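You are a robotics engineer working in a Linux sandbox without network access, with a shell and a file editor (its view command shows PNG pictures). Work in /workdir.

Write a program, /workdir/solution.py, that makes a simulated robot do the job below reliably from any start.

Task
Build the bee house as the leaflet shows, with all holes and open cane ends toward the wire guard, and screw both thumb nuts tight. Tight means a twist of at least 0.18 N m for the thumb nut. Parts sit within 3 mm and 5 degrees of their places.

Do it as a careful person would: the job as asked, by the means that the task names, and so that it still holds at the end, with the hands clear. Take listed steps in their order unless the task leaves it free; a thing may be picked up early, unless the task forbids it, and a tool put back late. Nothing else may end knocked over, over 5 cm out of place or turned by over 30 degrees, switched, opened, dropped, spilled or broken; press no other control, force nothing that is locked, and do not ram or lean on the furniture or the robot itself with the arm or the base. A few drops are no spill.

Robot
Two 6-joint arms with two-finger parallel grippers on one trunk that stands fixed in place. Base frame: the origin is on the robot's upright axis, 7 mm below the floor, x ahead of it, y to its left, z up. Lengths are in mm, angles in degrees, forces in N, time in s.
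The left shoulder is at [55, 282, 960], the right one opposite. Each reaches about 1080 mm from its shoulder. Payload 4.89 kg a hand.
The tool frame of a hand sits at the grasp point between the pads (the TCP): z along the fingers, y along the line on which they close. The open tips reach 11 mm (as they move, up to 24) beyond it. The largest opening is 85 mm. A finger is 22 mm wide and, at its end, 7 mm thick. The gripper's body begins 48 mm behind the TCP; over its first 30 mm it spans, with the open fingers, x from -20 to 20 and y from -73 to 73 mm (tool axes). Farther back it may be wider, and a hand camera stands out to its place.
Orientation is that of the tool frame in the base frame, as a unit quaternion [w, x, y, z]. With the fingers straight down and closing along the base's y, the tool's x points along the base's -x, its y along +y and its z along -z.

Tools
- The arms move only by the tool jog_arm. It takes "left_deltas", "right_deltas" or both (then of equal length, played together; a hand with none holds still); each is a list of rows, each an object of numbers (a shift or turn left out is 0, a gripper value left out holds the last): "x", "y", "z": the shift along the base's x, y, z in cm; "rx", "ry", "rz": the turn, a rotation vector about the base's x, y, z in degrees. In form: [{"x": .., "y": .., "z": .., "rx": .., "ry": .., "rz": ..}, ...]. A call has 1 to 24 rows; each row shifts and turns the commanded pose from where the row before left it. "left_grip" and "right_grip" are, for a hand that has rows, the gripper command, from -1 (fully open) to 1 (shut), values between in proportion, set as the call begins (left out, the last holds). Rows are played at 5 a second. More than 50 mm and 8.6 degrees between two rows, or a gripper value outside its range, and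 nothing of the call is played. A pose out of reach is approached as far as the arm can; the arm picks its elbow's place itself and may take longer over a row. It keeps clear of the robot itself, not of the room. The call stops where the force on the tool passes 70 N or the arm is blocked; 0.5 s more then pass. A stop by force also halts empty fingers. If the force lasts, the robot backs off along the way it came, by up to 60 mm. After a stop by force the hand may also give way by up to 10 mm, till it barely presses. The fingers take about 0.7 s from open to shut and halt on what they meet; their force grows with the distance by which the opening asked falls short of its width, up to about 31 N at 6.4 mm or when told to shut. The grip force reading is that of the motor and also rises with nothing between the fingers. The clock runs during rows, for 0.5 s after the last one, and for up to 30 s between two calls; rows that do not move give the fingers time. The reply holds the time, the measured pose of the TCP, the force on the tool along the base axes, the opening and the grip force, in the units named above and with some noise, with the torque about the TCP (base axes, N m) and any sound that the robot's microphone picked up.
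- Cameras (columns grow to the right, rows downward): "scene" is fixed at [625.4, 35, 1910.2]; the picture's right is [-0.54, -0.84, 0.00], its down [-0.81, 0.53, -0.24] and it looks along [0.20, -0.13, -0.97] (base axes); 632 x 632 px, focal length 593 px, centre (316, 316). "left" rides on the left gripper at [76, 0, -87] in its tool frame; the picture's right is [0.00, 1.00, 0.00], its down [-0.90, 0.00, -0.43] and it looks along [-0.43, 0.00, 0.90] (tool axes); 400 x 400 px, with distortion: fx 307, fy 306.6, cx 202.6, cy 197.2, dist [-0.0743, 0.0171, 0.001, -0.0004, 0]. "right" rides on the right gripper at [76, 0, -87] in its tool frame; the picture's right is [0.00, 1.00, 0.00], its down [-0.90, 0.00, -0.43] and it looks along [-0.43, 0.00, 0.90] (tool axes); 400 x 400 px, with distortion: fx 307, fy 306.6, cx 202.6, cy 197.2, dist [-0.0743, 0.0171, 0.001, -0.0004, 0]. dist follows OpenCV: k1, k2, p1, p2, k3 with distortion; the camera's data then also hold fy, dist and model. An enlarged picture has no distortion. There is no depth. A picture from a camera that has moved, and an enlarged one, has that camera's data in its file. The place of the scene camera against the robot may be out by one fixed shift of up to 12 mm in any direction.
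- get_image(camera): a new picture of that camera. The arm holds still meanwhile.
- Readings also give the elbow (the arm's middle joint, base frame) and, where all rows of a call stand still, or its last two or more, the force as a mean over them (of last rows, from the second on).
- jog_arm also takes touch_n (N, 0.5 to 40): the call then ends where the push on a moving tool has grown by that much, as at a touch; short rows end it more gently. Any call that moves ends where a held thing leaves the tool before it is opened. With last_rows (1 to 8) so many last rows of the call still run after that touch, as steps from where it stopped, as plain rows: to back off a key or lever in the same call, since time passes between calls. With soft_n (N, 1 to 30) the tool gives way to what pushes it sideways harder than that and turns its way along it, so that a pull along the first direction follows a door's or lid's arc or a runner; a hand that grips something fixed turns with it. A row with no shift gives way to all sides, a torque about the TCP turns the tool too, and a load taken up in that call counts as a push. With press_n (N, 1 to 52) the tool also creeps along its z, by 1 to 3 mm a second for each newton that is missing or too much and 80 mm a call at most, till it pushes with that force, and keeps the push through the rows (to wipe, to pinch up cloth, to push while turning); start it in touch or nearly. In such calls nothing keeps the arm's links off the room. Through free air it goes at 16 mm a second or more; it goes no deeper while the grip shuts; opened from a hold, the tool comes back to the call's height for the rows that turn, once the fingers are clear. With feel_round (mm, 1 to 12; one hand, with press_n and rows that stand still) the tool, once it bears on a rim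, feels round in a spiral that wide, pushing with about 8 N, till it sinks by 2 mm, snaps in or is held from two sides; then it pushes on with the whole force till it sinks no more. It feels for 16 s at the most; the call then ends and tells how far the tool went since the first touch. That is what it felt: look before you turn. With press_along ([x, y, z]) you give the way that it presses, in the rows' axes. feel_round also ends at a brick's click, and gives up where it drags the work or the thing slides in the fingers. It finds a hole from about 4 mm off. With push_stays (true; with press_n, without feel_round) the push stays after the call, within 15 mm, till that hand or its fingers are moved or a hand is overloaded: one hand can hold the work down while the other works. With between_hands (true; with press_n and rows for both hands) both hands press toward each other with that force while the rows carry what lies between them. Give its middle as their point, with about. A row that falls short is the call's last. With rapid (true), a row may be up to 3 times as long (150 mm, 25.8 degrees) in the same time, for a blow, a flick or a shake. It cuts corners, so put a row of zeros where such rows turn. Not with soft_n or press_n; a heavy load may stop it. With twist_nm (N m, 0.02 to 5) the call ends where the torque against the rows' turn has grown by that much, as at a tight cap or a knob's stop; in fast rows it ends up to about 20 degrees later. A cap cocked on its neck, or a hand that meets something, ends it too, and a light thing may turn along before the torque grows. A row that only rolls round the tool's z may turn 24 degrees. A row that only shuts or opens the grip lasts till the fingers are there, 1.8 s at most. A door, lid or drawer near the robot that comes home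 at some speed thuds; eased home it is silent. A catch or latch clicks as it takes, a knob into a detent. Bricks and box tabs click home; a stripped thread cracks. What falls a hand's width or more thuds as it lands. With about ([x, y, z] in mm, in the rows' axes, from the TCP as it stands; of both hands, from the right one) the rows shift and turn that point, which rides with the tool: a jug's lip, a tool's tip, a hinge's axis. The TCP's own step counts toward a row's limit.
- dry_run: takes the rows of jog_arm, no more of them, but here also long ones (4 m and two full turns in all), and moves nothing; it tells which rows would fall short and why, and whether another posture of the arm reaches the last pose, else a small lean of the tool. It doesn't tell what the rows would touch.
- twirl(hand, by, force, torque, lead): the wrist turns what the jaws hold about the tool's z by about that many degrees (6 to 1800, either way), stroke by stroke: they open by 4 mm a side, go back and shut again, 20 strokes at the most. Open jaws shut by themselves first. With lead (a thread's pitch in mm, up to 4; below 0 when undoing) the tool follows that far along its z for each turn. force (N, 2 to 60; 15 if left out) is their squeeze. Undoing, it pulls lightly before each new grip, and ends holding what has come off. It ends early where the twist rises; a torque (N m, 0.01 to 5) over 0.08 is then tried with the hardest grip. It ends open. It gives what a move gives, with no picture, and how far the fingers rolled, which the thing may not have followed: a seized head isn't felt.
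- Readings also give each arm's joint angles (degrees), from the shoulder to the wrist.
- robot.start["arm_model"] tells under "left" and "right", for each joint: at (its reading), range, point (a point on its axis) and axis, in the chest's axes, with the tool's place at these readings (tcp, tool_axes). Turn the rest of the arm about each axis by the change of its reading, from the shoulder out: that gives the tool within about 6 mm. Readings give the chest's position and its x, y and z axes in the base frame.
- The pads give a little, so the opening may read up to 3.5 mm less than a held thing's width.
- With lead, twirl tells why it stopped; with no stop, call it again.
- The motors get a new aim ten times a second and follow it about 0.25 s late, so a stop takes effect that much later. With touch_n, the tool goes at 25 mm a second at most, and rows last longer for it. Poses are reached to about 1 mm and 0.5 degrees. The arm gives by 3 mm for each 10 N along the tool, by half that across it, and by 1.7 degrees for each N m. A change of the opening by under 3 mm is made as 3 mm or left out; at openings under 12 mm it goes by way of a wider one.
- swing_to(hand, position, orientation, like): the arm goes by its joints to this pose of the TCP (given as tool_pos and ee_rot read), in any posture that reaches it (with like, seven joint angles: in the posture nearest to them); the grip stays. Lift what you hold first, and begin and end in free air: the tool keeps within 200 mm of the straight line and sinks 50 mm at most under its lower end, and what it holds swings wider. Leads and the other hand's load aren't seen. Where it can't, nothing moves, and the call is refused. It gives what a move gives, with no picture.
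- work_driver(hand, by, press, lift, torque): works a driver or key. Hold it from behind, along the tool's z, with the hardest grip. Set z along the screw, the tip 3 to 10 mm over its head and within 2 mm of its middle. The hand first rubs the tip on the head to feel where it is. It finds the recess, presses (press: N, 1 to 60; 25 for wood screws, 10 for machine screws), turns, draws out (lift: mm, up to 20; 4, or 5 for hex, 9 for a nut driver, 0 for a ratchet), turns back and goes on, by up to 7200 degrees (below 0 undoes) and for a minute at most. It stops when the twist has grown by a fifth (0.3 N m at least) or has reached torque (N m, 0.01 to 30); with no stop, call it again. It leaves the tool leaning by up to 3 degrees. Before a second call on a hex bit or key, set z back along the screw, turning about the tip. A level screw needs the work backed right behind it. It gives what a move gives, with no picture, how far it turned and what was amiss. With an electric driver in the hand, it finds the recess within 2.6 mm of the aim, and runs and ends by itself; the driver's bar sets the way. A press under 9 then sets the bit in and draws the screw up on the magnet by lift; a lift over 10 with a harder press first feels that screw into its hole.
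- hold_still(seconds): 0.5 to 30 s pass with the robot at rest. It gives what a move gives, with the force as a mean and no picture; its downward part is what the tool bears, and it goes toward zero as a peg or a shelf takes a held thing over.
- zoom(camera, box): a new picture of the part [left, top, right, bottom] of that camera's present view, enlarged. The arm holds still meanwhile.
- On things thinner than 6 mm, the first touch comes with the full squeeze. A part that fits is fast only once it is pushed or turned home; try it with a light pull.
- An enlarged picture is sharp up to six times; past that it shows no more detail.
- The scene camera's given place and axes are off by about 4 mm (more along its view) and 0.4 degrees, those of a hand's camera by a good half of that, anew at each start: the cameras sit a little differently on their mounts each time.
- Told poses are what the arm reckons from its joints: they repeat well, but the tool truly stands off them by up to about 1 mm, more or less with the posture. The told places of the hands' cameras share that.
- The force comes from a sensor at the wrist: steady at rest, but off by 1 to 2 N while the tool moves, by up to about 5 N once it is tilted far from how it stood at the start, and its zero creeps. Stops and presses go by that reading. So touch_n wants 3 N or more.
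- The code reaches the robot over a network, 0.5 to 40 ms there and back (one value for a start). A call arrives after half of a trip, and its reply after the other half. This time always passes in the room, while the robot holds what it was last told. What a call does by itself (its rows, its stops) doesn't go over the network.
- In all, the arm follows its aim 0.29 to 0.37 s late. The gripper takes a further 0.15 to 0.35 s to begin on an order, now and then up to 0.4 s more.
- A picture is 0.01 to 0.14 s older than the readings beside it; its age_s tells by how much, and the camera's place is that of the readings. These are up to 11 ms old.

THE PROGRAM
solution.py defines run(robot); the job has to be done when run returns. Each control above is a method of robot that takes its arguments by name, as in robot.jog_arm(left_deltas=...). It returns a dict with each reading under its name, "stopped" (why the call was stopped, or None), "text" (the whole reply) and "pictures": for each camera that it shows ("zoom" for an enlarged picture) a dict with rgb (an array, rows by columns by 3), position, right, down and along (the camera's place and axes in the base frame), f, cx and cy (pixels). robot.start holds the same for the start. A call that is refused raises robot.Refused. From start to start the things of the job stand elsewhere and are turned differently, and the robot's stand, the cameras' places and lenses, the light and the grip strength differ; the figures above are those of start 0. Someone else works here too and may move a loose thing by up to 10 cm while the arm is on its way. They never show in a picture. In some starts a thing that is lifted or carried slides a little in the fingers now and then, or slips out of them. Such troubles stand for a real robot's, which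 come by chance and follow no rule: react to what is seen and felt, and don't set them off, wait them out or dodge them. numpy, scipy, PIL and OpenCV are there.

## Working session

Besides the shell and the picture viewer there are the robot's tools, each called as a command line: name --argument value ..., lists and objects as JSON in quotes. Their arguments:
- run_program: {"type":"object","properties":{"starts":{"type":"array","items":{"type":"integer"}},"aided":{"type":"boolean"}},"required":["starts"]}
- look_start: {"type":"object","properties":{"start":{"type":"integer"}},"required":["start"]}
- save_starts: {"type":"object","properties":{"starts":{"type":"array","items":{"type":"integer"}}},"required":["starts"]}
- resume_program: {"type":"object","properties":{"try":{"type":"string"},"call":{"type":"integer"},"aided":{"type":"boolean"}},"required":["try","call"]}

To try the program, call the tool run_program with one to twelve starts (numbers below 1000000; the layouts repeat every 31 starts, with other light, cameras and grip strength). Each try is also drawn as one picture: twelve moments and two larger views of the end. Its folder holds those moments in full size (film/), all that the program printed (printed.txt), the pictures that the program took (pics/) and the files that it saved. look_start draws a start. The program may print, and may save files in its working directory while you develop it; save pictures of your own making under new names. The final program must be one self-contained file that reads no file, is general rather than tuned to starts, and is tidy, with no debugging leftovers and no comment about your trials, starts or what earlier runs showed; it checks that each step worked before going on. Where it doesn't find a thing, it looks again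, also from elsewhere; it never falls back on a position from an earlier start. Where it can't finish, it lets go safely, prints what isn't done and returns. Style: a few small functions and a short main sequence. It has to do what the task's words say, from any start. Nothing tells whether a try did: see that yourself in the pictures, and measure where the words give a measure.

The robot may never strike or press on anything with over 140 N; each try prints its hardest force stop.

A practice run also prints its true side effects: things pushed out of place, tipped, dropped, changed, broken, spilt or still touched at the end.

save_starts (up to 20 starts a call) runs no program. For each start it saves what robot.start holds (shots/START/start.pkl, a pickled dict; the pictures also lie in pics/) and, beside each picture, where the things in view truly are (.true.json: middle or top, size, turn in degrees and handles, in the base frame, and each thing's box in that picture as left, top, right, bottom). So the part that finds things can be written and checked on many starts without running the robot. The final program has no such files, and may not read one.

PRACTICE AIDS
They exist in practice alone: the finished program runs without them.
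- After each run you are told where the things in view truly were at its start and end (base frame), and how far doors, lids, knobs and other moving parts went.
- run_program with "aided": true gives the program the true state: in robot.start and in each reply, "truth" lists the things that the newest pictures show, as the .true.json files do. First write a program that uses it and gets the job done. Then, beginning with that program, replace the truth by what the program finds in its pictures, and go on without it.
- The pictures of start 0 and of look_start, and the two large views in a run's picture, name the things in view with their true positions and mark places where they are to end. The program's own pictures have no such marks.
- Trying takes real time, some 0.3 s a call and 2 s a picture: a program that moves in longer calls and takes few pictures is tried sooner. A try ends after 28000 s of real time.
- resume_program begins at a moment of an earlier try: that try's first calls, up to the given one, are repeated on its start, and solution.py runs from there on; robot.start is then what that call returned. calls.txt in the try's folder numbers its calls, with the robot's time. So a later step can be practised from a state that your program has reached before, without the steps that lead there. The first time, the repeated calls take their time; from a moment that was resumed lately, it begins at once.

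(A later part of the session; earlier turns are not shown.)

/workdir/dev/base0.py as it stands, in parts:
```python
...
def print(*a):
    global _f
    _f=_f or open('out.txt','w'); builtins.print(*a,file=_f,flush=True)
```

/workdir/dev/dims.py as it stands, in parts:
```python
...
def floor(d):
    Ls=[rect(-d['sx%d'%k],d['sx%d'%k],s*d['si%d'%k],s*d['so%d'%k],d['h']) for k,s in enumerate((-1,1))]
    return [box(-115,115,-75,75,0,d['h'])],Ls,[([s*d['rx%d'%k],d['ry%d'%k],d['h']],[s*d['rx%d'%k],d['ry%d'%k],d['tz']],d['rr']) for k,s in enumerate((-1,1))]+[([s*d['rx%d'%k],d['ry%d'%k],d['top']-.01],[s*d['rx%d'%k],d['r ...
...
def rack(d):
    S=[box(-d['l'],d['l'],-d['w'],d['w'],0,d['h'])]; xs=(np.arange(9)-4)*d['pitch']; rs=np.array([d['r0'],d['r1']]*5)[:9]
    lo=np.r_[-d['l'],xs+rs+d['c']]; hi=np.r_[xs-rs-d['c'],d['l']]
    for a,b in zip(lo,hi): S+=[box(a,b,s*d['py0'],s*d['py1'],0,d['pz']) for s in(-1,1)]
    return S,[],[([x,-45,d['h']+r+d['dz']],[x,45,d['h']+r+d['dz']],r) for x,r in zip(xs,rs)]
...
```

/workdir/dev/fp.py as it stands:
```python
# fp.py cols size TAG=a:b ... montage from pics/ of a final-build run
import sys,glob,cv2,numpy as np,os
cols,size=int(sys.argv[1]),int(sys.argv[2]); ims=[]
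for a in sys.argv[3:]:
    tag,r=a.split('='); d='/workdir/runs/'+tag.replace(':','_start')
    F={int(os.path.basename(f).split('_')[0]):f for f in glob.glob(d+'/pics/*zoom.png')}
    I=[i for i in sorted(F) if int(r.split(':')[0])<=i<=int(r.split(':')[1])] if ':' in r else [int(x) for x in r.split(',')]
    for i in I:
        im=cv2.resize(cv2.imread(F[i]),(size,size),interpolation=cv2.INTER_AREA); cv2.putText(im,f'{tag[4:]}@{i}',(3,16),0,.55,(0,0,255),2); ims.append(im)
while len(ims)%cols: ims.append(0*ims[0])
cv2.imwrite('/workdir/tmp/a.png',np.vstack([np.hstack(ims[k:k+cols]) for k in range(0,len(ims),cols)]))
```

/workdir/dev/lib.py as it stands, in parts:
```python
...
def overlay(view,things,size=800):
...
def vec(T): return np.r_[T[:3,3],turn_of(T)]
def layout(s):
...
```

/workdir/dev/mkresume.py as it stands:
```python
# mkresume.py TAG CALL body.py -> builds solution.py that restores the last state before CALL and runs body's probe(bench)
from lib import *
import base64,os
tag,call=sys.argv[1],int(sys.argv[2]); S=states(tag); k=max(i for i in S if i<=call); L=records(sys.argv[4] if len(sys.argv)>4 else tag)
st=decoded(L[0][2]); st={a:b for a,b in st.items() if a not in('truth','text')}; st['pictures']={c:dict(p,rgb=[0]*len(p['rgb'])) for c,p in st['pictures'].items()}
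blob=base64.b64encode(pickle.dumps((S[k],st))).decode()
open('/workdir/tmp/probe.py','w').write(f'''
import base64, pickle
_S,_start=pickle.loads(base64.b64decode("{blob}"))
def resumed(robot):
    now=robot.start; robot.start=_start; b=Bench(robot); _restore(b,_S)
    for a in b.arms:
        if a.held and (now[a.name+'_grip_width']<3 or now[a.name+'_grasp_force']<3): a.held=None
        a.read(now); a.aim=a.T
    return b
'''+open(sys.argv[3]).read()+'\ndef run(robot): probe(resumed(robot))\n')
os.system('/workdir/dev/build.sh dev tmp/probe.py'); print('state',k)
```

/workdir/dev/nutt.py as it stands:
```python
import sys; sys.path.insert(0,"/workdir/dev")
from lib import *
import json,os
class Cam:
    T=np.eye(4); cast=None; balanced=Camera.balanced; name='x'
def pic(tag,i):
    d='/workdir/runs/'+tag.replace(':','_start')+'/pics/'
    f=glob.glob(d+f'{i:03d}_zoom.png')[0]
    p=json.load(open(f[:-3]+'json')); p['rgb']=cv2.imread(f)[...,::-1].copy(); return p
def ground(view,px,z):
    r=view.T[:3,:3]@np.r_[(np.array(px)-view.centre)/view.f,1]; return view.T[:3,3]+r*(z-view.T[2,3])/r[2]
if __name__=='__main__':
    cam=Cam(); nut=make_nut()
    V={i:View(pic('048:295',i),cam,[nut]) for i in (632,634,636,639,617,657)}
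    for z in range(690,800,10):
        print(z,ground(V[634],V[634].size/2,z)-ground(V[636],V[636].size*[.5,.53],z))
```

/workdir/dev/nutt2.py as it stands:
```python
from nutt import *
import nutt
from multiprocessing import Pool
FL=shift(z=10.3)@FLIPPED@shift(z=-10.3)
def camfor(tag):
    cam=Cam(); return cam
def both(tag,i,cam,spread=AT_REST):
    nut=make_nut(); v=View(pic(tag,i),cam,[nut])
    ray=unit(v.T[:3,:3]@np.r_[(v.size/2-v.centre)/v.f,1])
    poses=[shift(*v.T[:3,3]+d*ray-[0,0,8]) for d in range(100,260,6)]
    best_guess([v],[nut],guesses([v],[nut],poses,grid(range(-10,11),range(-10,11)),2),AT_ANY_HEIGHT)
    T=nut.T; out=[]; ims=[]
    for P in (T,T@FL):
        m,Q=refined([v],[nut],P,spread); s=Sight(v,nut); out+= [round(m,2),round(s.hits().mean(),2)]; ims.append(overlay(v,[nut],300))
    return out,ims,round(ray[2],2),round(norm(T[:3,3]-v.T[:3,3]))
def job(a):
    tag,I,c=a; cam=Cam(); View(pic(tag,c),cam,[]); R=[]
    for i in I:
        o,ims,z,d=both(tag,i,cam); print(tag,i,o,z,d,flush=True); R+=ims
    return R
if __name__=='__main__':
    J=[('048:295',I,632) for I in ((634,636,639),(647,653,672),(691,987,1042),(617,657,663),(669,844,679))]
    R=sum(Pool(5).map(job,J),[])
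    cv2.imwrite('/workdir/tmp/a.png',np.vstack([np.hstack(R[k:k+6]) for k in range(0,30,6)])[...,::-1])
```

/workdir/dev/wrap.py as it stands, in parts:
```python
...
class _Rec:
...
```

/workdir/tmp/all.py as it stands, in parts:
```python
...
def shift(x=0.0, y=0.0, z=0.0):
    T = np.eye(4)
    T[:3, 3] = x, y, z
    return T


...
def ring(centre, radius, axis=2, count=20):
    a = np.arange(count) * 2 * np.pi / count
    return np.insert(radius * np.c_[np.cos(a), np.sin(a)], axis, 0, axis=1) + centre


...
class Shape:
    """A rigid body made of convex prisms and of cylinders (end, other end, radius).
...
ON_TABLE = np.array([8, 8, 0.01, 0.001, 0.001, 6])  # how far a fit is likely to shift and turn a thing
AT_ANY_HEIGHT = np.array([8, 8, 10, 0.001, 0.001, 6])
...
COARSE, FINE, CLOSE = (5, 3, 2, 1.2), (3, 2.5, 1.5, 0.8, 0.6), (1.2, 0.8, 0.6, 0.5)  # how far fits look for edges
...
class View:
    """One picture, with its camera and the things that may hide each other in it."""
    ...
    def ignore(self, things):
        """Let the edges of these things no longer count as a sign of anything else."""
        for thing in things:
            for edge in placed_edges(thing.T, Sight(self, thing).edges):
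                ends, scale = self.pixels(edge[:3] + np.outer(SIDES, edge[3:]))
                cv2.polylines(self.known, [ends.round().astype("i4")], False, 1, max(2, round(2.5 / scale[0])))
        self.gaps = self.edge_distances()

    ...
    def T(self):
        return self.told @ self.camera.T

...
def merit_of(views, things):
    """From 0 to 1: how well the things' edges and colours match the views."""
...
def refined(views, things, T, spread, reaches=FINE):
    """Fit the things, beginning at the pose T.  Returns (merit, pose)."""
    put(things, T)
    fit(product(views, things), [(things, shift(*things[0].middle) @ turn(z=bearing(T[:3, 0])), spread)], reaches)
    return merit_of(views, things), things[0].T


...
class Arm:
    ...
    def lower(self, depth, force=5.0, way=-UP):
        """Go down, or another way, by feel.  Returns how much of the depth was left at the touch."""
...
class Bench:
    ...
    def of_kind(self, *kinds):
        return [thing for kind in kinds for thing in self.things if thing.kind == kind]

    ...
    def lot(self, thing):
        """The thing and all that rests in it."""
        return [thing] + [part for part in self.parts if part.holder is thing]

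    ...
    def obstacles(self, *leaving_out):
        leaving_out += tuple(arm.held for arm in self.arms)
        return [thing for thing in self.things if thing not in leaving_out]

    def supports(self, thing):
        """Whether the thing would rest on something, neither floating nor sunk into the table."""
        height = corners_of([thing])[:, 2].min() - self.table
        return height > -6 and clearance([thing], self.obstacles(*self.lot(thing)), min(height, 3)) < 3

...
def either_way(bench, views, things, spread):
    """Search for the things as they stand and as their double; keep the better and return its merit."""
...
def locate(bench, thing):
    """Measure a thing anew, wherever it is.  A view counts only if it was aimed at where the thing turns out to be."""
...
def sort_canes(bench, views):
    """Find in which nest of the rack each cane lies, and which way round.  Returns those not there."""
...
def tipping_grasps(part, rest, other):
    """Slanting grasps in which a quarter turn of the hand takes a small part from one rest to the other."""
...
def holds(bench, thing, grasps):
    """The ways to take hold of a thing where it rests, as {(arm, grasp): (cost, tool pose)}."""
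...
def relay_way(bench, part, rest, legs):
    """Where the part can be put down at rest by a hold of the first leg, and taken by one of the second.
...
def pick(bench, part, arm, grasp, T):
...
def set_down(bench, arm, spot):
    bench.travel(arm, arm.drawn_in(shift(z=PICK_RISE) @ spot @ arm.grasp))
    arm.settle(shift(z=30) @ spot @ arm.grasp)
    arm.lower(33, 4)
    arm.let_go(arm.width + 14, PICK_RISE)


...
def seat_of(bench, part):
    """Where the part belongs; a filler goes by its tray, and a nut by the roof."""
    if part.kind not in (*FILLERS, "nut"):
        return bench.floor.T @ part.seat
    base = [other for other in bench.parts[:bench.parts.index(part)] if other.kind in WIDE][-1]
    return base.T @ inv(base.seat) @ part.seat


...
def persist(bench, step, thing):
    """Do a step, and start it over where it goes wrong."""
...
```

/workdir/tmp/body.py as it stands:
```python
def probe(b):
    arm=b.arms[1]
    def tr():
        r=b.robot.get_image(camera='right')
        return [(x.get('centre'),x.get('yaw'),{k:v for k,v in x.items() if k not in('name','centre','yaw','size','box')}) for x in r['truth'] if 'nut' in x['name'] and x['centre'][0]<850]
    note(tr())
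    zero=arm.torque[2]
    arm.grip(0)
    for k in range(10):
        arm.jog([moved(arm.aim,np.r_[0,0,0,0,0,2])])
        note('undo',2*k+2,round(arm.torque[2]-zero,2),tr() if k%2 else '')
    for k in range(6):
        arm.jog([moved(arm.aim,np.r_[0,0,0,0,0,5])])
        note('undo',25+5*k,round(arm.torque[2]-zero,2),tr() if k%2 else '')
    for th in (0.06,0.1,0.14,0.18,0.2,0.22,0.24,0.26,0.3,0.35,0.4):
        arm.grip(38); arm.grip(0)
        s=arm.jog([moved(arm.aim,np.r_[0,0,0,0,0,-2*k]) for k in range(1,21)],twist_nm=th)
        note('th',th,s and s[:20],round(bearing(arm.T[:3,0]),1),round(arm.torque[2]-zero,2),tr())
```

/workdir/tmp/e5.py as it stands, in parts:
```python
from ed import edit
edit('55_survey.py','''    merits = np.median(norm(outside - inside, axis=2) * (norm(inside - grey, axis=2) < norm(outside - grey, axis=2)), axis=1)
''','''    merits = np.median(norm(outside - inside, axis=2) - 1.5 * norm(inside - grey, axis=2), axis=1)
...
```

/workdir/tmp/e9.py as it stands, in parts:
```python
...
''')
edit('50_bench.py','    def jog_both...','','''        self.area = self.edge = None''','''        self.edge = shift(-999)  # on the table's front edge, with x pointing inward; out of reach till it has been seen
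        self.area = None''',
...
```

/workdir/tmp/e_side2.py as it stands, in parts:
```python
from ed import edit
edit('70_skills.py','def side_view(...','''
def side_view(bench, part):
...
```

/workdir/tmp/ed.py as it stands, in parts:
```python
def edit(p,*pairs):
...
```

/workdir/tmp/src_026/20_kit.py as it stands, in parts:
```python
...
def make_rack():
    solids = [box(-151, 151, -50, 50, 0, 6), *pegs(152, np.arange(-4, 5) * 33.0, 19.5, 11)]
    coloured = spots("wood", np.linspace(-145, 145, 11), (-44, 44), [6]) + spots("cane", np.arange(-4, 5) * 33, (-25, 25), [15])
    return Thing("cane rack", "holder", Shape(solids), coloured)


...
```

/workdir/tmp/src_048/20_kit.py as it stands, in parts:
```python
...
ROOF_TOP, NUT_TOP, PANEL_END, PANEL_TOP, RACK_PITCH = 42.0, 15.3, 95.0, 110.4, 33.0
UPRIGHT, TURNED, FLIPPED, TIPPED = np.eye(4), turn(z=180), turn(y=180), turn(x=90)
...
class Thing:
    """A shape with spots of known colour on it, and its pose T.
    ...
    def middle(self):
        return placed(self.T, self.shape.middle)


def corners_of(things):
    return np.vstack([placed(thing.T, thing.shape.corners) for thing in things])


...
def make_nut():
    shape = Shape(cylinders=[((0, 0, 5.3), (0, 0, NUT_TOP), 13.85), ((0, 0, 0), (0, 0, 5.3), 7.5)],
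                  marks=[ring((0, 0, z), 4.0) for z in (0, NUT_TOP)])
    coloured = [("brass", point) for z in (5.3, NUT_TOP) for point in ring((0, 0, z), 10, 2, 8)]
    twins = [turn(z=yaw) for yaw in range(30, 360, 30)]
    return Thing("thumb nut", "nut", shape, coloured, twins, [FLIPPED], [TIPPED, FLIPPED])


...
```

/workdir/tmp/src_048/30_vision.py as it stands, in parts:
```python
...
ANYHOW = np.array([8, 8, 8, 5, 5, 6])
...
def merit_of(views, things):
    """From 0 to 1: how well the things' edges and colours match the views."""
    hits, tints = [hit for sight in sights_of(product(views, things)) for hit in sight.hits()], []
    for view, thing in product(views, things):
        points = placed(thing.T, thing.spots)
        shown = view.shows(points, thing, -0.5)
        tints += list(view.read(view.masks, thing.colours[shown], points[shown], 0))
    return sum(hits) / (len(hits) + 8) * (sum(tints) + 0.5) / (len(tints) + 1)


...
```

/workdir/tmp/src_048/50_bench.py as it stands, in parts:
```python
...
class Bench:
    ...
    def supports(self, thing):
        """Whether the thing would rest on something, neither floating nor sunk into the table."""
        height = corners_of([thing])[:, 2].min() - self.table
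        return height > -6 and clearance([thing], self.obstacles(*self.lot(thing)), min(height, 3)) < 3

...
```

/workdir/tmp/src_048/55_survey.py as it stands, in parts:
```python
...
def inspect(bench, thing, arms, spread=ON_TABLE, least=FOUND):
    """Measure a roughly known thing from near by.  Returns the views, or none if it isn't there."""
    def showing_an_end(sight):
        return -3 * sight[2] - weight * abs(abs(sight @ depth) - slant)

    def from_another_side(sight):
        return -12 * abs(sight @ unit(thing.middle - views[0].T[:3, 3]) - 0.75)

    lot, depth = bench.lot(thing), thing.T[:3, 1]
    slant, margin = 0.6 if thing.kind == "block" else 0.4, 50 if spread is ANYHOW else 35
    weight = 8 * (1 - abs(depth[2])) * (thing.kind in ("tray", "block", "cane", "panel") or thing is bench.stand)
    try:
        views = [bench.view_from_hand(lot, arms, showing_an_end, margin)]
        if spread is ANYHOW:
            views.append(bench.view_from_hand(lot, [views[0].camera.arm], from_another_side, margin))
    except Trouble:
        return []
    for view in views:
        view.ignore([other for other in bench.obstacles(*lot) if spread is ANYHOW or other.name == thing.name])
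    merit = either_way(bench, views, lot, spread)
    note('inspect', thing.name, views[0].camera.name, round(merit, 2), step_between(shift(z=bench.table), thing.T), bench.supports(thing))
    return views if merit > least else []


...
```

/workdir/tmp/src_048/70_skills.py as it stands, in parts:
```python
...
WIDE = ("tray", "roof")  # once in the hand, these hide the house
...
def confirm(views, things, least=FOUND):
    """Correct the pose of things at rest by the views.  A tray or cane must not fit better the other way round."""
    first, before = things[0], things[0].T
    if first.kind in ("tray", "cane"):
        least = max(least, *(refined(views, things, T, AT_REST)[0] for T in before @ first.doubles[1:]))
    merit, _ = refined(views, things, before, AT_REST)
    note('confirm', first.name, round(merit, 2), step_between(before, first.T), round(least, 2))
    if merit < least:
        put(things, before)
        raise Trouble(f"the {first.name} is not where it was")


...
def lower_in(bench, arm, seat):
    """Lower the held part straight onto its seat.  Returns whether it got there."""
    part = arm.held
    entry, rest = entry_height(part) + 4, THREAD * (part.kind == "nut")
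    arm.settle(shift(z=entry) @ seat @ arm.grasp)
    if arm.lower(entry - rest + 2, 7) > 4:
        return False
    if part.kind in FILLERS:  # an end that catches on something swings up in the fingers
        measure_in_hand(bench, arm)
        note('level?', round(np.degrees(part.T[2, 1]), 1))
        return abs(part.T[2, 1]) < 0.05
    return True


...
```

View /workdir/tmp/a.png

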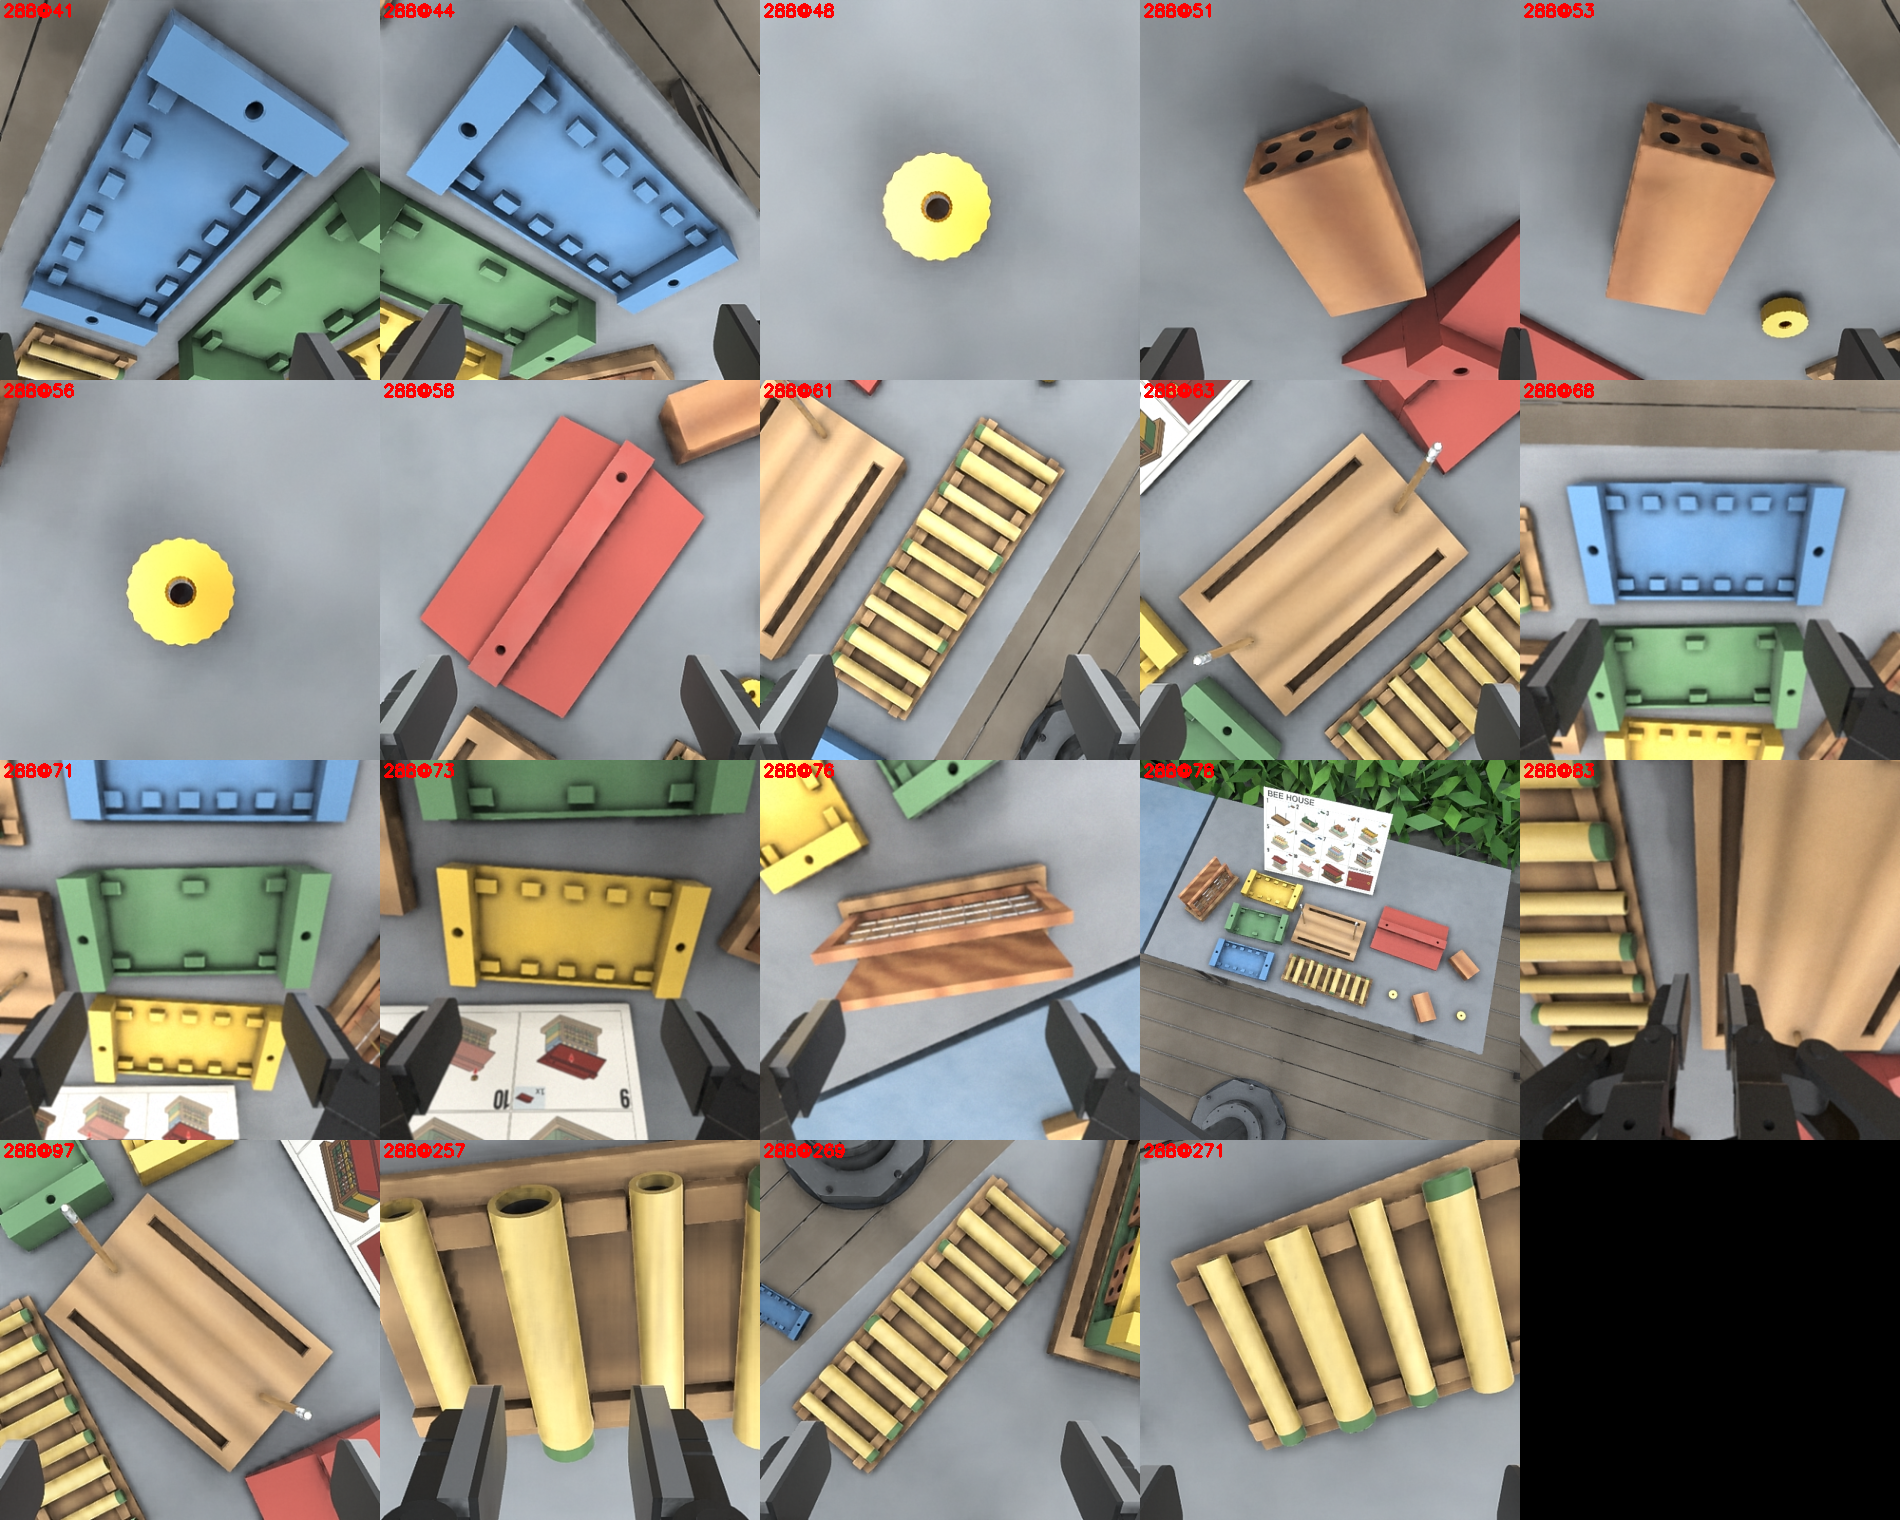

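```bash
cd /workdir; cat > dev/rackt.py <<'E'
from nutt import *
b=layout(9); dz=821-b.floor.middle[2]
for t in b.things: t.T=shift(z=dz)@t.T
b.table+=dz
cam=Cam(); View(pic('048:288',48),cam,[])
v=View(pic('048:288',61),cam,b.things); lot=b.lot(b.rack)
print('first',refined([v],lot,b.rack.T,AT_ANY_HEIGHT,COARSE)[0],vec(b.rack.T)); sort_canes(b,[v]); print(vec(b.rack.T))
ims=[overlay(v,lot)]
v=View(pic('048:288',269),cam,b.things)
print(either_way(b,[v],lot,ON_TABLE),vec(b.rack.T)); ims.append(overlay(v,lot))
print([round(merit_of([v],[c]),2) for c in lot])
v=View(pic('048:288',271),cam,b.things); ims.append(overlay(v,lot))
c=min([c for c in lot if c.name=='thick cane'],key=lambda c:c.T[1,3]); c.holder=None
v.ignore([o for o in b.obstacles(c) if o.name==c.name])
print(b.supports(c),either_way(b,[v],[c],ON_TABLE),vec(c.T)); 
cv2.imwrite('/workdir/tmp/a.png',np.hstack(ims)[...,::-1])
E
cd dev; python rackt.py; grep -n "def make_rack" -A10 ../src/20_kit.py
```

```text
first 0.7950220487126397 [754.22 -78.6  733.89  -0.    -0.   -77.61]
thick cane 0.9 [100.57  -0.74  15.    -0.     0.     0.01]
thick cane 0.89 [-100.94   -0.86   15.     -0.     -0.      0.  ]
thick cane 0.88 [  31.13    0.97   15.      0.     -0.   -179.97]
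thick cane 0.84 [-34.86  -0.87  15.     0.    -0.     0.09]
thin cane 0.89 [ -65.17    0.99   12.5     0.     -0.   -179.99]
thin cane 0.89 [132.93  -0.68  12.5    0.    -0.     0.04]
thin cane 0.88 [ 0.92 -0.87 12.5  -0.   -0.    0.05]
thin cane 0.88 [66.97 -0.77 12.5  -0.   -0.    0.02]
thin cane 0.82 [-131.2    -0.7    12.5     0.     -0.      0.01]
[753.95 -77.16 733.89  -0.    -0.   -77.59]
either [0.5  0.57 0.57 0.48]
0.5688623373213362 [740.21 -97.22 733.89   0.    -0.   109.35]
[np.float64(0.79), np.float64(0.36), np.float64(0.18), np.float64(0.6), np.float64(0.85), np.float64(0.78), np.float64(0.53), np.float64(0.6), np.float64(0.14), np.float64(0.48)]
either [0.69 0.87 0.87 0.53 0.86 0.59 0.69 0.59 0.7 ]
True 0.8676532769556026 [ 772.52 -188.59  748.89   -0.      0.    -70.77]
131:def make_rack():
132-    nests = np.arange(-4, 5) * RACK_PITCH
133-    solids = [box(-151, 151, -50, 50, 0, 6), *pegs(152, nests, 19.5, 11)]
134-    coloured = spots("wood", np.linspace(-145, 145, 11), (-44, 44), [6]) + spots("cane", nests, (-25, 25), [15])
135-    return Thing("cane rack", "holder", Shape(solids), coloured, doubles=[TURNED])
136-
137-
138-def make_stand():
139-    coloured = spots("wood", (-100, -50, 0, 50, 100), (-35, 35), [20]) + spots("wood", (-80, 0, 80), (-22, 22), [114])
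140-    return Thing("panel stand", "holder", Shape([box(-105, 105, -40, 40, 0, 20)]), coloured, doubles=[TURNED])
141-
```

View /workdir/tmp/a.png

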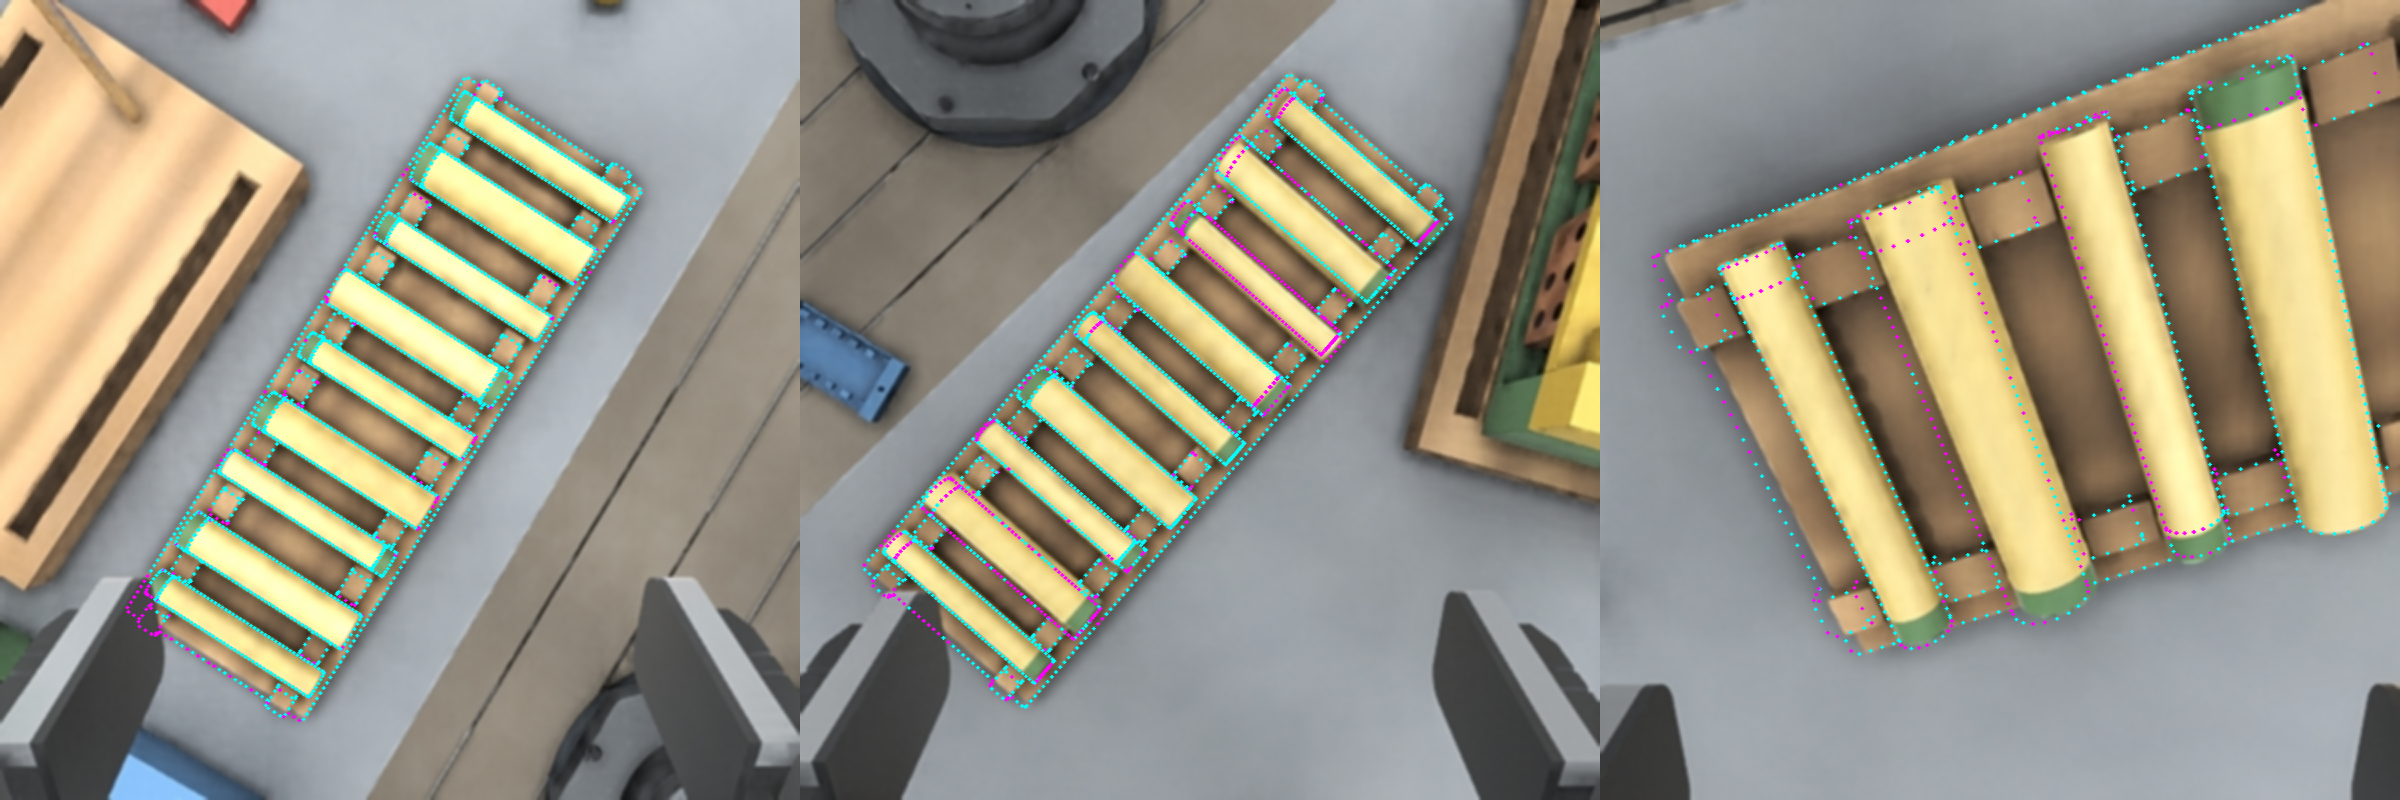

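```bash
cd /workdir/tmp; python - <<'E'
from ed import edit
edit('20_kit.py','return Thing("cane rack", "holder", Shape(solids), coloured, doubles=[TURNED])','return Thing("cane rack", "holder", Shape(solids), coloured)',
'''                  marks=[ring((0, 0, z), 4.0) for z in (0, NUT_TOP)])
''','''                  marks=[ring((0, 0, z), 4.0) for z in (0, NUT_TOP)])
    x, y, z = shape.edges[:, :3].T  # on a nut that lies upside down, the collar's foot shows well and its rim hardly
    shape.edges = shape.edges.repeat(np.where(abs(np.hypot(x, y) - 7.5) < 1, 3 * (z > 1), 1), axis=0)
''')
E
grep -n "def make_nut" -A10 ../src/20_kit.py; cd ../dev; python nutt2.py | sed 's/np.float64//g' | sort -k2 -n
```

```text
123:def make_nut():
124-    shape = Shape(cylinders=[((0, 0, 5.3), (0, 0, NUT_TOP), 13.85), ((0, 0, 0), (0, 0, 5.3), 7.5)],
125-                  marks=[ring((0, 0, z), 4.0) for z in (0, NUT_TOP)])
126-    x, y, z = shape.edges[:, :3].T  # on a nut that lies upside down, the collar's foot shows well and its rim hardly
127-    shape.edges = shape.edges.repeat(np.where(abs(np.hypot(x, y) - 7.5) < 1, 3 * (z > 1), 1), axis=0)
128-    coloured = [("brass", point) for z in (5.3, NUT_TOP) for point in ring((0, 0, z), 10, 2, 8)]
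129-    twins = [turn(z=yaw) for yaw in range(30, 360, 30)]
130-    return Thing("thumb nut", "nut", shape, coloured, twins, [FLIPPED], [TIPPED, FLIPPED])
131-
132-
133-def make_rack():
048:295 617 [(0.71), (0.85), (0.37), (0.43)] -0.72 166
048:295 634 [(0.75), (0.92), (0.7), (0.8)] -1.0 211
048:295 636 [(0.67), (0.8), (0.8), (0.93)] -0.78 209
048:295 639 [(0.71), (0.86), (0.68), (0.95)] -0.74 167
048:295 647 [(0.62), (0.75), (0.81), (0.95)] -0.55 137
048:295 653 [(0.72), (0.87), (0.73), (0.85)] -0.72 169
048:295 657 [(0.73), (0.88), (0.33), (0.38)] -0.82 173
048:295 663 [(0.82), (0.98), (0.38), (0.45)] -0.69 138
048:295 669 [(0.75), (0.9), (0.41), (0.48)] -0.82 172
048:295 672 [(0.72), (0.87), (0.74), (0.85)] -0.73 171
048:295 679 [(0.74), (0.89), (0.69), (0.79)] -0.99 212
048:295 691 [(0.58), (0.7), (0.72), (0.84)] -0.61 156
048:295 844 [(0.79), (0.95), (0.39), (0.45)] -0.89 178
048:295 987 [(0.69), (0.83), (0.71), (0.83)] -0.73 169
048:295 1042 [(0.74), (0.88), (0.75), (0.86)] -0.73 170
```

```bash
cd /workdir/tmp; python - <<'E'
from ed import edit
edit('20_kit.py','''    x, y, z = shape.edges[:, :3].T  # on a nut that lies upside down, the collar's foot shows well and its rim hardly
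    shape.edges = shape.edges.repeat(np.where(abs(np.hypot(x, y) - 7.5) < 1, 3 * (z > 1), 1), axis=0)
''','')
edit('30_vision.py','''    return sum(hits) / (len(hits) + 8) * (sum(tints) + 0.5) / (len(tints) + 1)
''','''    allowance = 1.15 if things[0].kind == "nut" and things[0].T[2, 2] < -0.7 else 1  # its collar hardly stands out
    return allowance * sum(hits) / (len(hits) + 8) * (sum(tints) + 0.5) / (len(tints) + 1)
''')
edit('50_bench.py','''        height = corners_of([thing])[:, 2].min() - self.table
        return height > -6 and clearance''','''        height, slack = corners_of([thing])[:, 2].min() - self.table, 4 if thing.kind == "nut" else 6
        return height > -slack and clearance''')
edit('55_survey.py','''    slant, margin = 0.6 if thing.kind == "block" else 0.4, 50 if spread is ANYHOW else 35
    weight = 8 * (1 - abs(depth[2])) * (thing.kind in ("tray", "block", "cane", "panel") or thing is bench.stand)
''','''    slant, margin = 0.6 if thing.kind in ("block", "nut") else 0.4, 50 if spread is ANYHOW else 35
    weight = 8 * (1 - abs(depth[2])) * (thing.kind not in ("floor", "roof") and thing is not bench.rack)
''')
edit('70_skills.py','''    """Correct the pose of things at rest by the views.  A tray or cane must not fit better the other way round."""
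    first, before = things[0], things[0].T
    if first.kind in ("tray", "cane"):''','''    """Correct the pose of things at rest by the views.  A tray, cane or nut must not fit better another way round."""
    first, before = things[0], things[0].T
    if first.kind in ("tray", "cane", "nut"):''',
'''    if arm.lower(entry - rest + 2, 7) > 4:
        return False
''','''    left = arm.lower(entry - rest + 2, 7)
    if part.kind in WIDE and 4 < left < entry - 35:  # it is on the rods; drawn up again, it might take the floor along
        arm.lower(left, 15)
    elif left > 4:
        return False
''')
E
cd /workdir; cat dev/state.py; cat dev/build.sh; ls -d runs/033_* runs/041_*; grep -n "thumb nut" runs/033_start251/out.txt | head -20; tail -3 runs/033_start251/calls.txt
```

```text
def _dump(b):
    ix = lambda t: None if t is None else b.things.index(t)
    return dict(things=[(t.T, ix(t.holder)) for t in b.things], table=b.table, edge=b.edge, area=b.area and b.area.corners[:, :2],
                cams=[(c.T, c.cast, c.fixing, dict(c.lens, rgb=[0] * len(c.lens['rgb']))) for c in [b.scene] + [a.camera for a in b.arms]],
                arms=[(a.T, a.aim, a.width, ix(a.held), a.grasp) for a in b.arms])
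def _restore(b, s):
    th = lambda i: None if i is None else b.things[i]
    for t, (T, h) in zip(b.things, s['things']): t.T, t.holder = T, th(h)
    b.table, b.edge = s["table"], s.get("edge", b.edge)
    if s['area'] is not None: b.area = Shape([prism(s['area'][ConvexHull(s['area']).vertices], 2, -9, 9)])
    for c, v in zip([b.scene] + [a.camera for a in b.arms], s['cams']): c.T, c.cast, c.fixing, c.lens = v
    for a, v in zip(b.arms, s['arms']): a.T, a.aim, a.width, a.held, a.grasp = *v[:3], th(v[3]), v[4]
#!/bin/bash
# build.sh final | dev [probe.py]
cd /workdir
if [ "$1" = final ]; then cat src/*.py | grep -v '^\s*note(' > solution.py; else cat src/*.py dev/state.py $2 dev/wrap.py > solution.py; fi
python -m py_compile solution.py && wc -l solution.py
runs/033_start247
runs/033_start248
runs/033_start249
runs/033_start250
runs/033_start251
runs/033_start252
runs/033_start253
runs/033_start254
runs/033_start255
runs/033_start256
runs/033_start257
runs/033_start258
runs/041_start248
runs/041_start249
runs/041_start250
runs/041_start251
runs/041_start253
runs/041_start254
runs/041_start260
runs/041_start262
runs/041_start265
runs/041_start267
runs/041_start269
runs/041_start272
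11:[3 10s] coarse scene thumb nut 0.72
12:[3 10s] coarse scene thumb nut 0.71
20:[36 103s] inspect thumb nut right 0.82 [ 808.71 -498.      0.     -0.     -0.    -93.54] True
22:[38 107s] inspect thumb nut right 0.81 [ 959.77 -389.61    0.     -0.     -0.    -92.73] True
297:[480 1165s] seated? thumb nut [  96.14  310.97 -165.65    0.      0.09    0.  ]
298:[480 1165s] direct thumb nut right 4.7 [   8.31    4.8    27.67  -61.72  -16.54 -138.63]
299:[483 1173s] confirm thumb nut 0.67 [-1.1  -0.23  0.21 -0.    0.   -0.04] 0.4
303:[492 1193s] recheck thumb nut 0.79 0.75 [-0.48  0.04 -0.04  0.16  0.15 -0.  ]
307:[500 1203s] seated? thumb nut [0.04 0.49 0.   0.   0.   0.  ]
308:[500 1203s] seated? thumb nut [ -73.55  260.29 -165.17   -0.01    0.04    0.  ]
309:[500 1203s] direct thumb nut right 0.7 [   2.32    1.34   29.17  -15.69   -4.2  -149.29]
310:[503 1211s] confirm thumb nut 0.76 [-0.09 -0.25  0.05  0.   -0.   -0.04] 0.4
314:[511 1228s] recheck thumb nut 0.81 0.81 [ 0.25  0.08  0.27 -0.26 -0.3  -0.  ]
318:[519 1239s] seated? thumb nut [0.13 0.29 0.   0.   0.   0.  ]
320:[524 1256s] confirm thumb nut 0.71 [-0.22 -0.55 -0.11 -0.    0.   -0.08] 0.4
393:[664 1572s] confirm thumb nut 0.78 [ 0.43  0.    0.01 -0.   -0.    0.04] 0.4
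484:[834 1926s] confirm thumb nut 0.76 [-0.8  -0.07 -0.06  0.   -0.   -0.09] 0.4
521:[894 2014s] confirm thumb nut 0.67 [ 0.29  0.63  0.05  0.   -0.    0.18] 0.4
912 2043.9 s jog_arm
913 2049.5 s jog_arm
914 2050.6 s jog_arm
```

```bash
cd /workdir; cat > tmp/p_flip.py <<'E'
def probe(bench):
    nut = bench.of_kind("nut")[0]
    for p in bench.parts[:bench.parts.index(nut)]:
        if p.holder is not bench.floor: p.holder, p.T = bench.floor, seat_of(bench, p)
    up, tipped, flipped = nut.rests
    locate(bench, nut)
    for a, b, c in ((up, tipped, flipped), (tipped, flipped, tipped)):
        legs = holds(bench, nut, tipping_grasps(nut, a, b)), {h: [0] for h in product(bench.arms, tipping_grasps(nut, b, c))}
        print('legs', len(legs[0]), len(legs[1]))
        arm, grasp, spot = relay_way(bench, nut, b, legs)
        pick(bench, nut, arm, grasp, legs[0][arm, grasp][1])
        set_down(bench, arm, spot)
    print('flipped at', len(_Rec.log))
    nut.T = shift(*nut.middle[:2], bench.table)
    persist(bench, install, nut)
    print('done', len(_Rec.log))
E
cd dev && python mkresume.py 033:251 480 ../tmp/p_flip.py
```

```text
2035 solution.py
state 480
```

resume_program --try "033_start251" --call 480

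```text
start 251: the program ran to its end; ended at 1392 s after 93 calls; force stops 0; side effects: none; picture: runs/052_start251/film.png
truly, at the start (base frame, mm): bee house floor middle [883.0, 127.0, 821.0], turned -177.0 degrees; nest tray middle [757.0, 327.0, 755.0], turned -74.0 degrees; drilled block middle [725.0, -173.0, 750.0], turned -85.0 degrees; drilled block middle [750.0, -313.0, 750.0], turned -119.0 degrees; nest tray middle [911.0, 370.0, 748.0], turned -75.0 degrees; thick bamboo cane middle [675.0, 123.0, 748.0], turned -81.0 degrees; thick bamboo cane middle [686.0, 58.0, 748.0], turned -81.0 degrees; thick bamboo cane middle [696.0, -7.0, 748.0], turned 99.0 degrees; thick bamboo cane middle [707.0, -76.0, 748.0], turned -81.0 degrees; nest tray middle [632.0, 297.0, 745.0], turned -78.0 degrees; thin bamboo cane middle [671.0, 153.0, 745.0], turned -81.0 degrees; thin bamboo cane middle [681.0, 88.0, 745.0], turned 99.0 degrees; thin bamboo cane middle [691.0, 23.0, 745.0], turned -81.0 degrees; thin bamboo cane middle [702.0, -42.0, 745.0], turned -81.0 degrees; thin bamboo cane middle [712.0, -107.0, 745.0], turned -81.0 degrees; back panel middle [777.0, 572.0, 794.0], turned 1.0 degrees
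truly, at the end (base frame, mm): bee house floor middle [882.0, 127.0, 821.0], turned -178.0 degrees; nest tray middle [882.0, 127.0, 779.0], turned -178.0 degrees; nest tray middle [882.0, 127.0, 816.0], turned -178.0 degrees; thick bamboo cane middle [934.0, 129.0, 818.0], turned -178.0 degrees; nest tray middle [882.0, 127.0, 843.0], turned -177.0 degrees; thin bamboo cane middle [939.0, 130.0, 845.0], turned -177.0 degrees; back panel middle [884.0, 69.0, 800.0], turned 2.0 degrees; wire guard middle [880.0, 185.0, 800.0], turned 2.0 degrees; bee house roof middle [882.0, 127.0, 877.0], turned -178.0 degrees; thumb nut middle [973.0, 131.0, 911.0], turned 139.0 degrees; thumb nut middle [960.0, -391.0, 740.0], turned -39.0 degrees; leaflet middle [1150.0, 167.0, 865.0], turned -81.0 degrees; cane board middle [691.0, 24.0, 738.0], turned -81.0 degrees
legs 4 12
legs 8 12
flipped at 28
At the thumb nut: the thumb nut is not where it was.
done 93
real 379 s, cpu 17 s, calls 93
```

```bash
cd /workdir; grep -v "settled\|lowered" runs/052_start251/out.txt | cut -c1-190; python dev/fp.py 8 230 052:251=0:2000; dev/build.sh final; python dev/unused.py; awk 'length>120' solution.py; diff tmp/solution_048.py solution.py
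```

```text
[3 1173s] either [0.74 0.38 0.37 0.74]
[3 1173s] inspect thumb nut right 0.74 [ 808.33 -497.95    0.      0.     -0.   -100.11] True
[3 1173s] relay thumb nut ['right', 'right'] 4.3 [ 740.   -360.    746.32   84.69   35.95   35.95]
[6 1179s] confirm thumb nut 0.69 [-0.51 -0.14  0.12  0.    0.    0.01] 0.41
[11 1188s] gripped 27.4 [ 1.2  0.7 -1. ] [-0.14  0.02 -0.16]
[17 1205s] relay thumb nut ['right', 'right'] 4.4 [ 710.   -270.    747.77  174.27   45.07   -0.  ]
[19 1210s] confirm thumb nut 0.67 [ 1.07  1.82  0.02 -0.   -0.   -0.28] 0.67
[22 1216s] gripped 27.4 [ 2.6 -0.1 -0.1] [-0.09  0.25 -0.22]
[28 1233s] seated? thumb nut [ 139.87  194.78 -165.98    0.01    0.09    0.  ]
[28 1233s] direct thumb nut left 1.4 [  5.07  -1.36  29.82  34.36  -4.52 161.66]
[32 1250s] confirm thumb nut 0.36 [-0.3   0.38 -0.03 -0.   -0.    0.01] 0.78
[32 1250s] TROUBLE thumb nut the thumb nut is not where it was [ 710.42 -269.98  740.12]
[37 1261s] either [0.88]
[37 1261s] inspect floor left 0.88 [ 881.84  127.31    0.53   -0.27    0.02 -177.53] True
[41 1274s] either [0.67 0.82 0.81 0.37]
[41 1274s] inspect thumb nut right 0.82 [ 710.12 -269.34   15.3  -176.07   37.42   -0.  ] True
[41 1274s] seated? thumb nut [ 139.86  194.43 -150.68    2.77  -89.87    0.  ]
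[41 1274s] relay thumb nut ['left', 'left'] 4.2 [620.   360.   746.32  72.88 -63.35 -63.35]
[46 1289s] confirm thumb nut 0.91 [-0.44  0.09  0.09  0.   -0.    0.04] 0.4
[51 1298s] gripped 27.4 [ 1.  -0.3  1.5] [0.07 0.28 0.  ]
[58 1317s] relay thumb nut ['left', 'left'] 5.4 [ 590.    360.    732.47   -0.     -0.   -129.  ]
[60 1325s] confirm thumb nut 0.82 [-0.95  0.3  -0.14  0.   -0.    0.1 ] 0.41
[63 1331s] gripped 27.4 [-0.2 -0.5  1.2] [0.02 0.21 0.09]
[71 1351s] direct thumb nut left 1.3 [  4.55  -2.63  29.82  31.28  -8.38 147.15]
[73 1359s] confirm thumb nut 0.75 [-1.92  0.37 -0.11  0.    0.   -0.01] 0.4
[76 1365s] gripped 27.4 [ 0.7 -1.1  0.9] [0.09 0.21 0.09]
[80 1374s] recheck thumb nut 0.75 0.79 [-1.66  1.14 -1.18  0.5   0.38 -0.01]
[81 1374s] confirm floor 0.82 [-0.39 -0.22 -0.72  0.09  0.01  0.03] 0.4
[83 1379s] BLOCKED thumb nut 0 0 0 [-0.18  0.64 11.07 -0.29  0.11 -0.02]
[85 1382s] recheck thumb nut 0.75 0.75 [-0.06  0.12 -0.14 -0.28 -0.36  0.  ]
[86 1382s] confirm floor 0.83 [ 0.05 -0.   -0.06  0.06 -0.04  0.03] 0.4
[93 1392s] seated? thumb nut [ 0.21 -0.27  0.    0.    0.    0.  ]
1934 solution.py
unused run
long fit 24
290c290
<     return Thing("cane rack", "holder", Shape(solids), coloured, doubles=[TURNED])
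---
>     return Thing("cane rack", "holder", Shape(solids), coloured)
500c500,501
<     return sum(hits) / (len(hits) + 8) * (sum(tints) + 0.5) / (len(tints) + 1)
---
>     allowance = 1.15 if things[0].kind == "nut" and things[0].T[2, 2] < -0.7 else 1  # its collar hardly stands out
>     return allowance * sum(hits) / (len(hits) + 8) * (sum(tints) + 0.5) / (len(tints) + 1)
924,925c925,926
<         height = corners_of([thing])[:, 2].min() - self.table
<         return height > -6 and clearance([thing], self.obstacles(*self.lot(thing)), min(height, 3)) < 3
---
>         height, slack = corners_of([thing])[:, 2].min() - self.table, 4 if thing.kind == "nut" else 6
>         return height > -slack and clearance([thing], self.obstacles(*self.lot(thing)), min(height, 3)) < 3
1040,1041c1041,1042
<     slant, margin = 0.6 if thing.kind == "block" else 0.4, 50 if spread is ANYHOW else 35
<     weight = 8 * (1 - abs(depth[2])) * (thing.kind in ("tray", "block", "cane", "panel") or thing is bench.stand)
---
>     slant, margin = 0.6 if thing.kind in ("block", "nut") else 0.4, 50 if spread is ANYHOW else 35
>     weight = 8 * (1 - abs(depth[2])) * (thing.kind not in ("floor", "roof") and thing is not bench.rack)
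1561c1562
<     """Correct the pose of things at rest by the views.  A tray or cane must not fit better the other way round."""
---
>     """Correct the pose of things at rest by the views.  A tray, cane or nut must not fit better another way round."""
1563c1564
<     if first.kind in ("tray", "cane"):
---
>     if first.kind in ("tray", "cane", "nut"):
1732c1733,1736
<     if arm.lower(entry - rest + 2, 7) > 4:
---
>     left = arm.lower(entry - rest + 2, 7)
>     if part.kind in WIDE and 4 < left < entry - 35:  # it is on the rods; drawn up again, it might take the floor along
>         arm.lower(left, 15)
>     elif left > 4:
```

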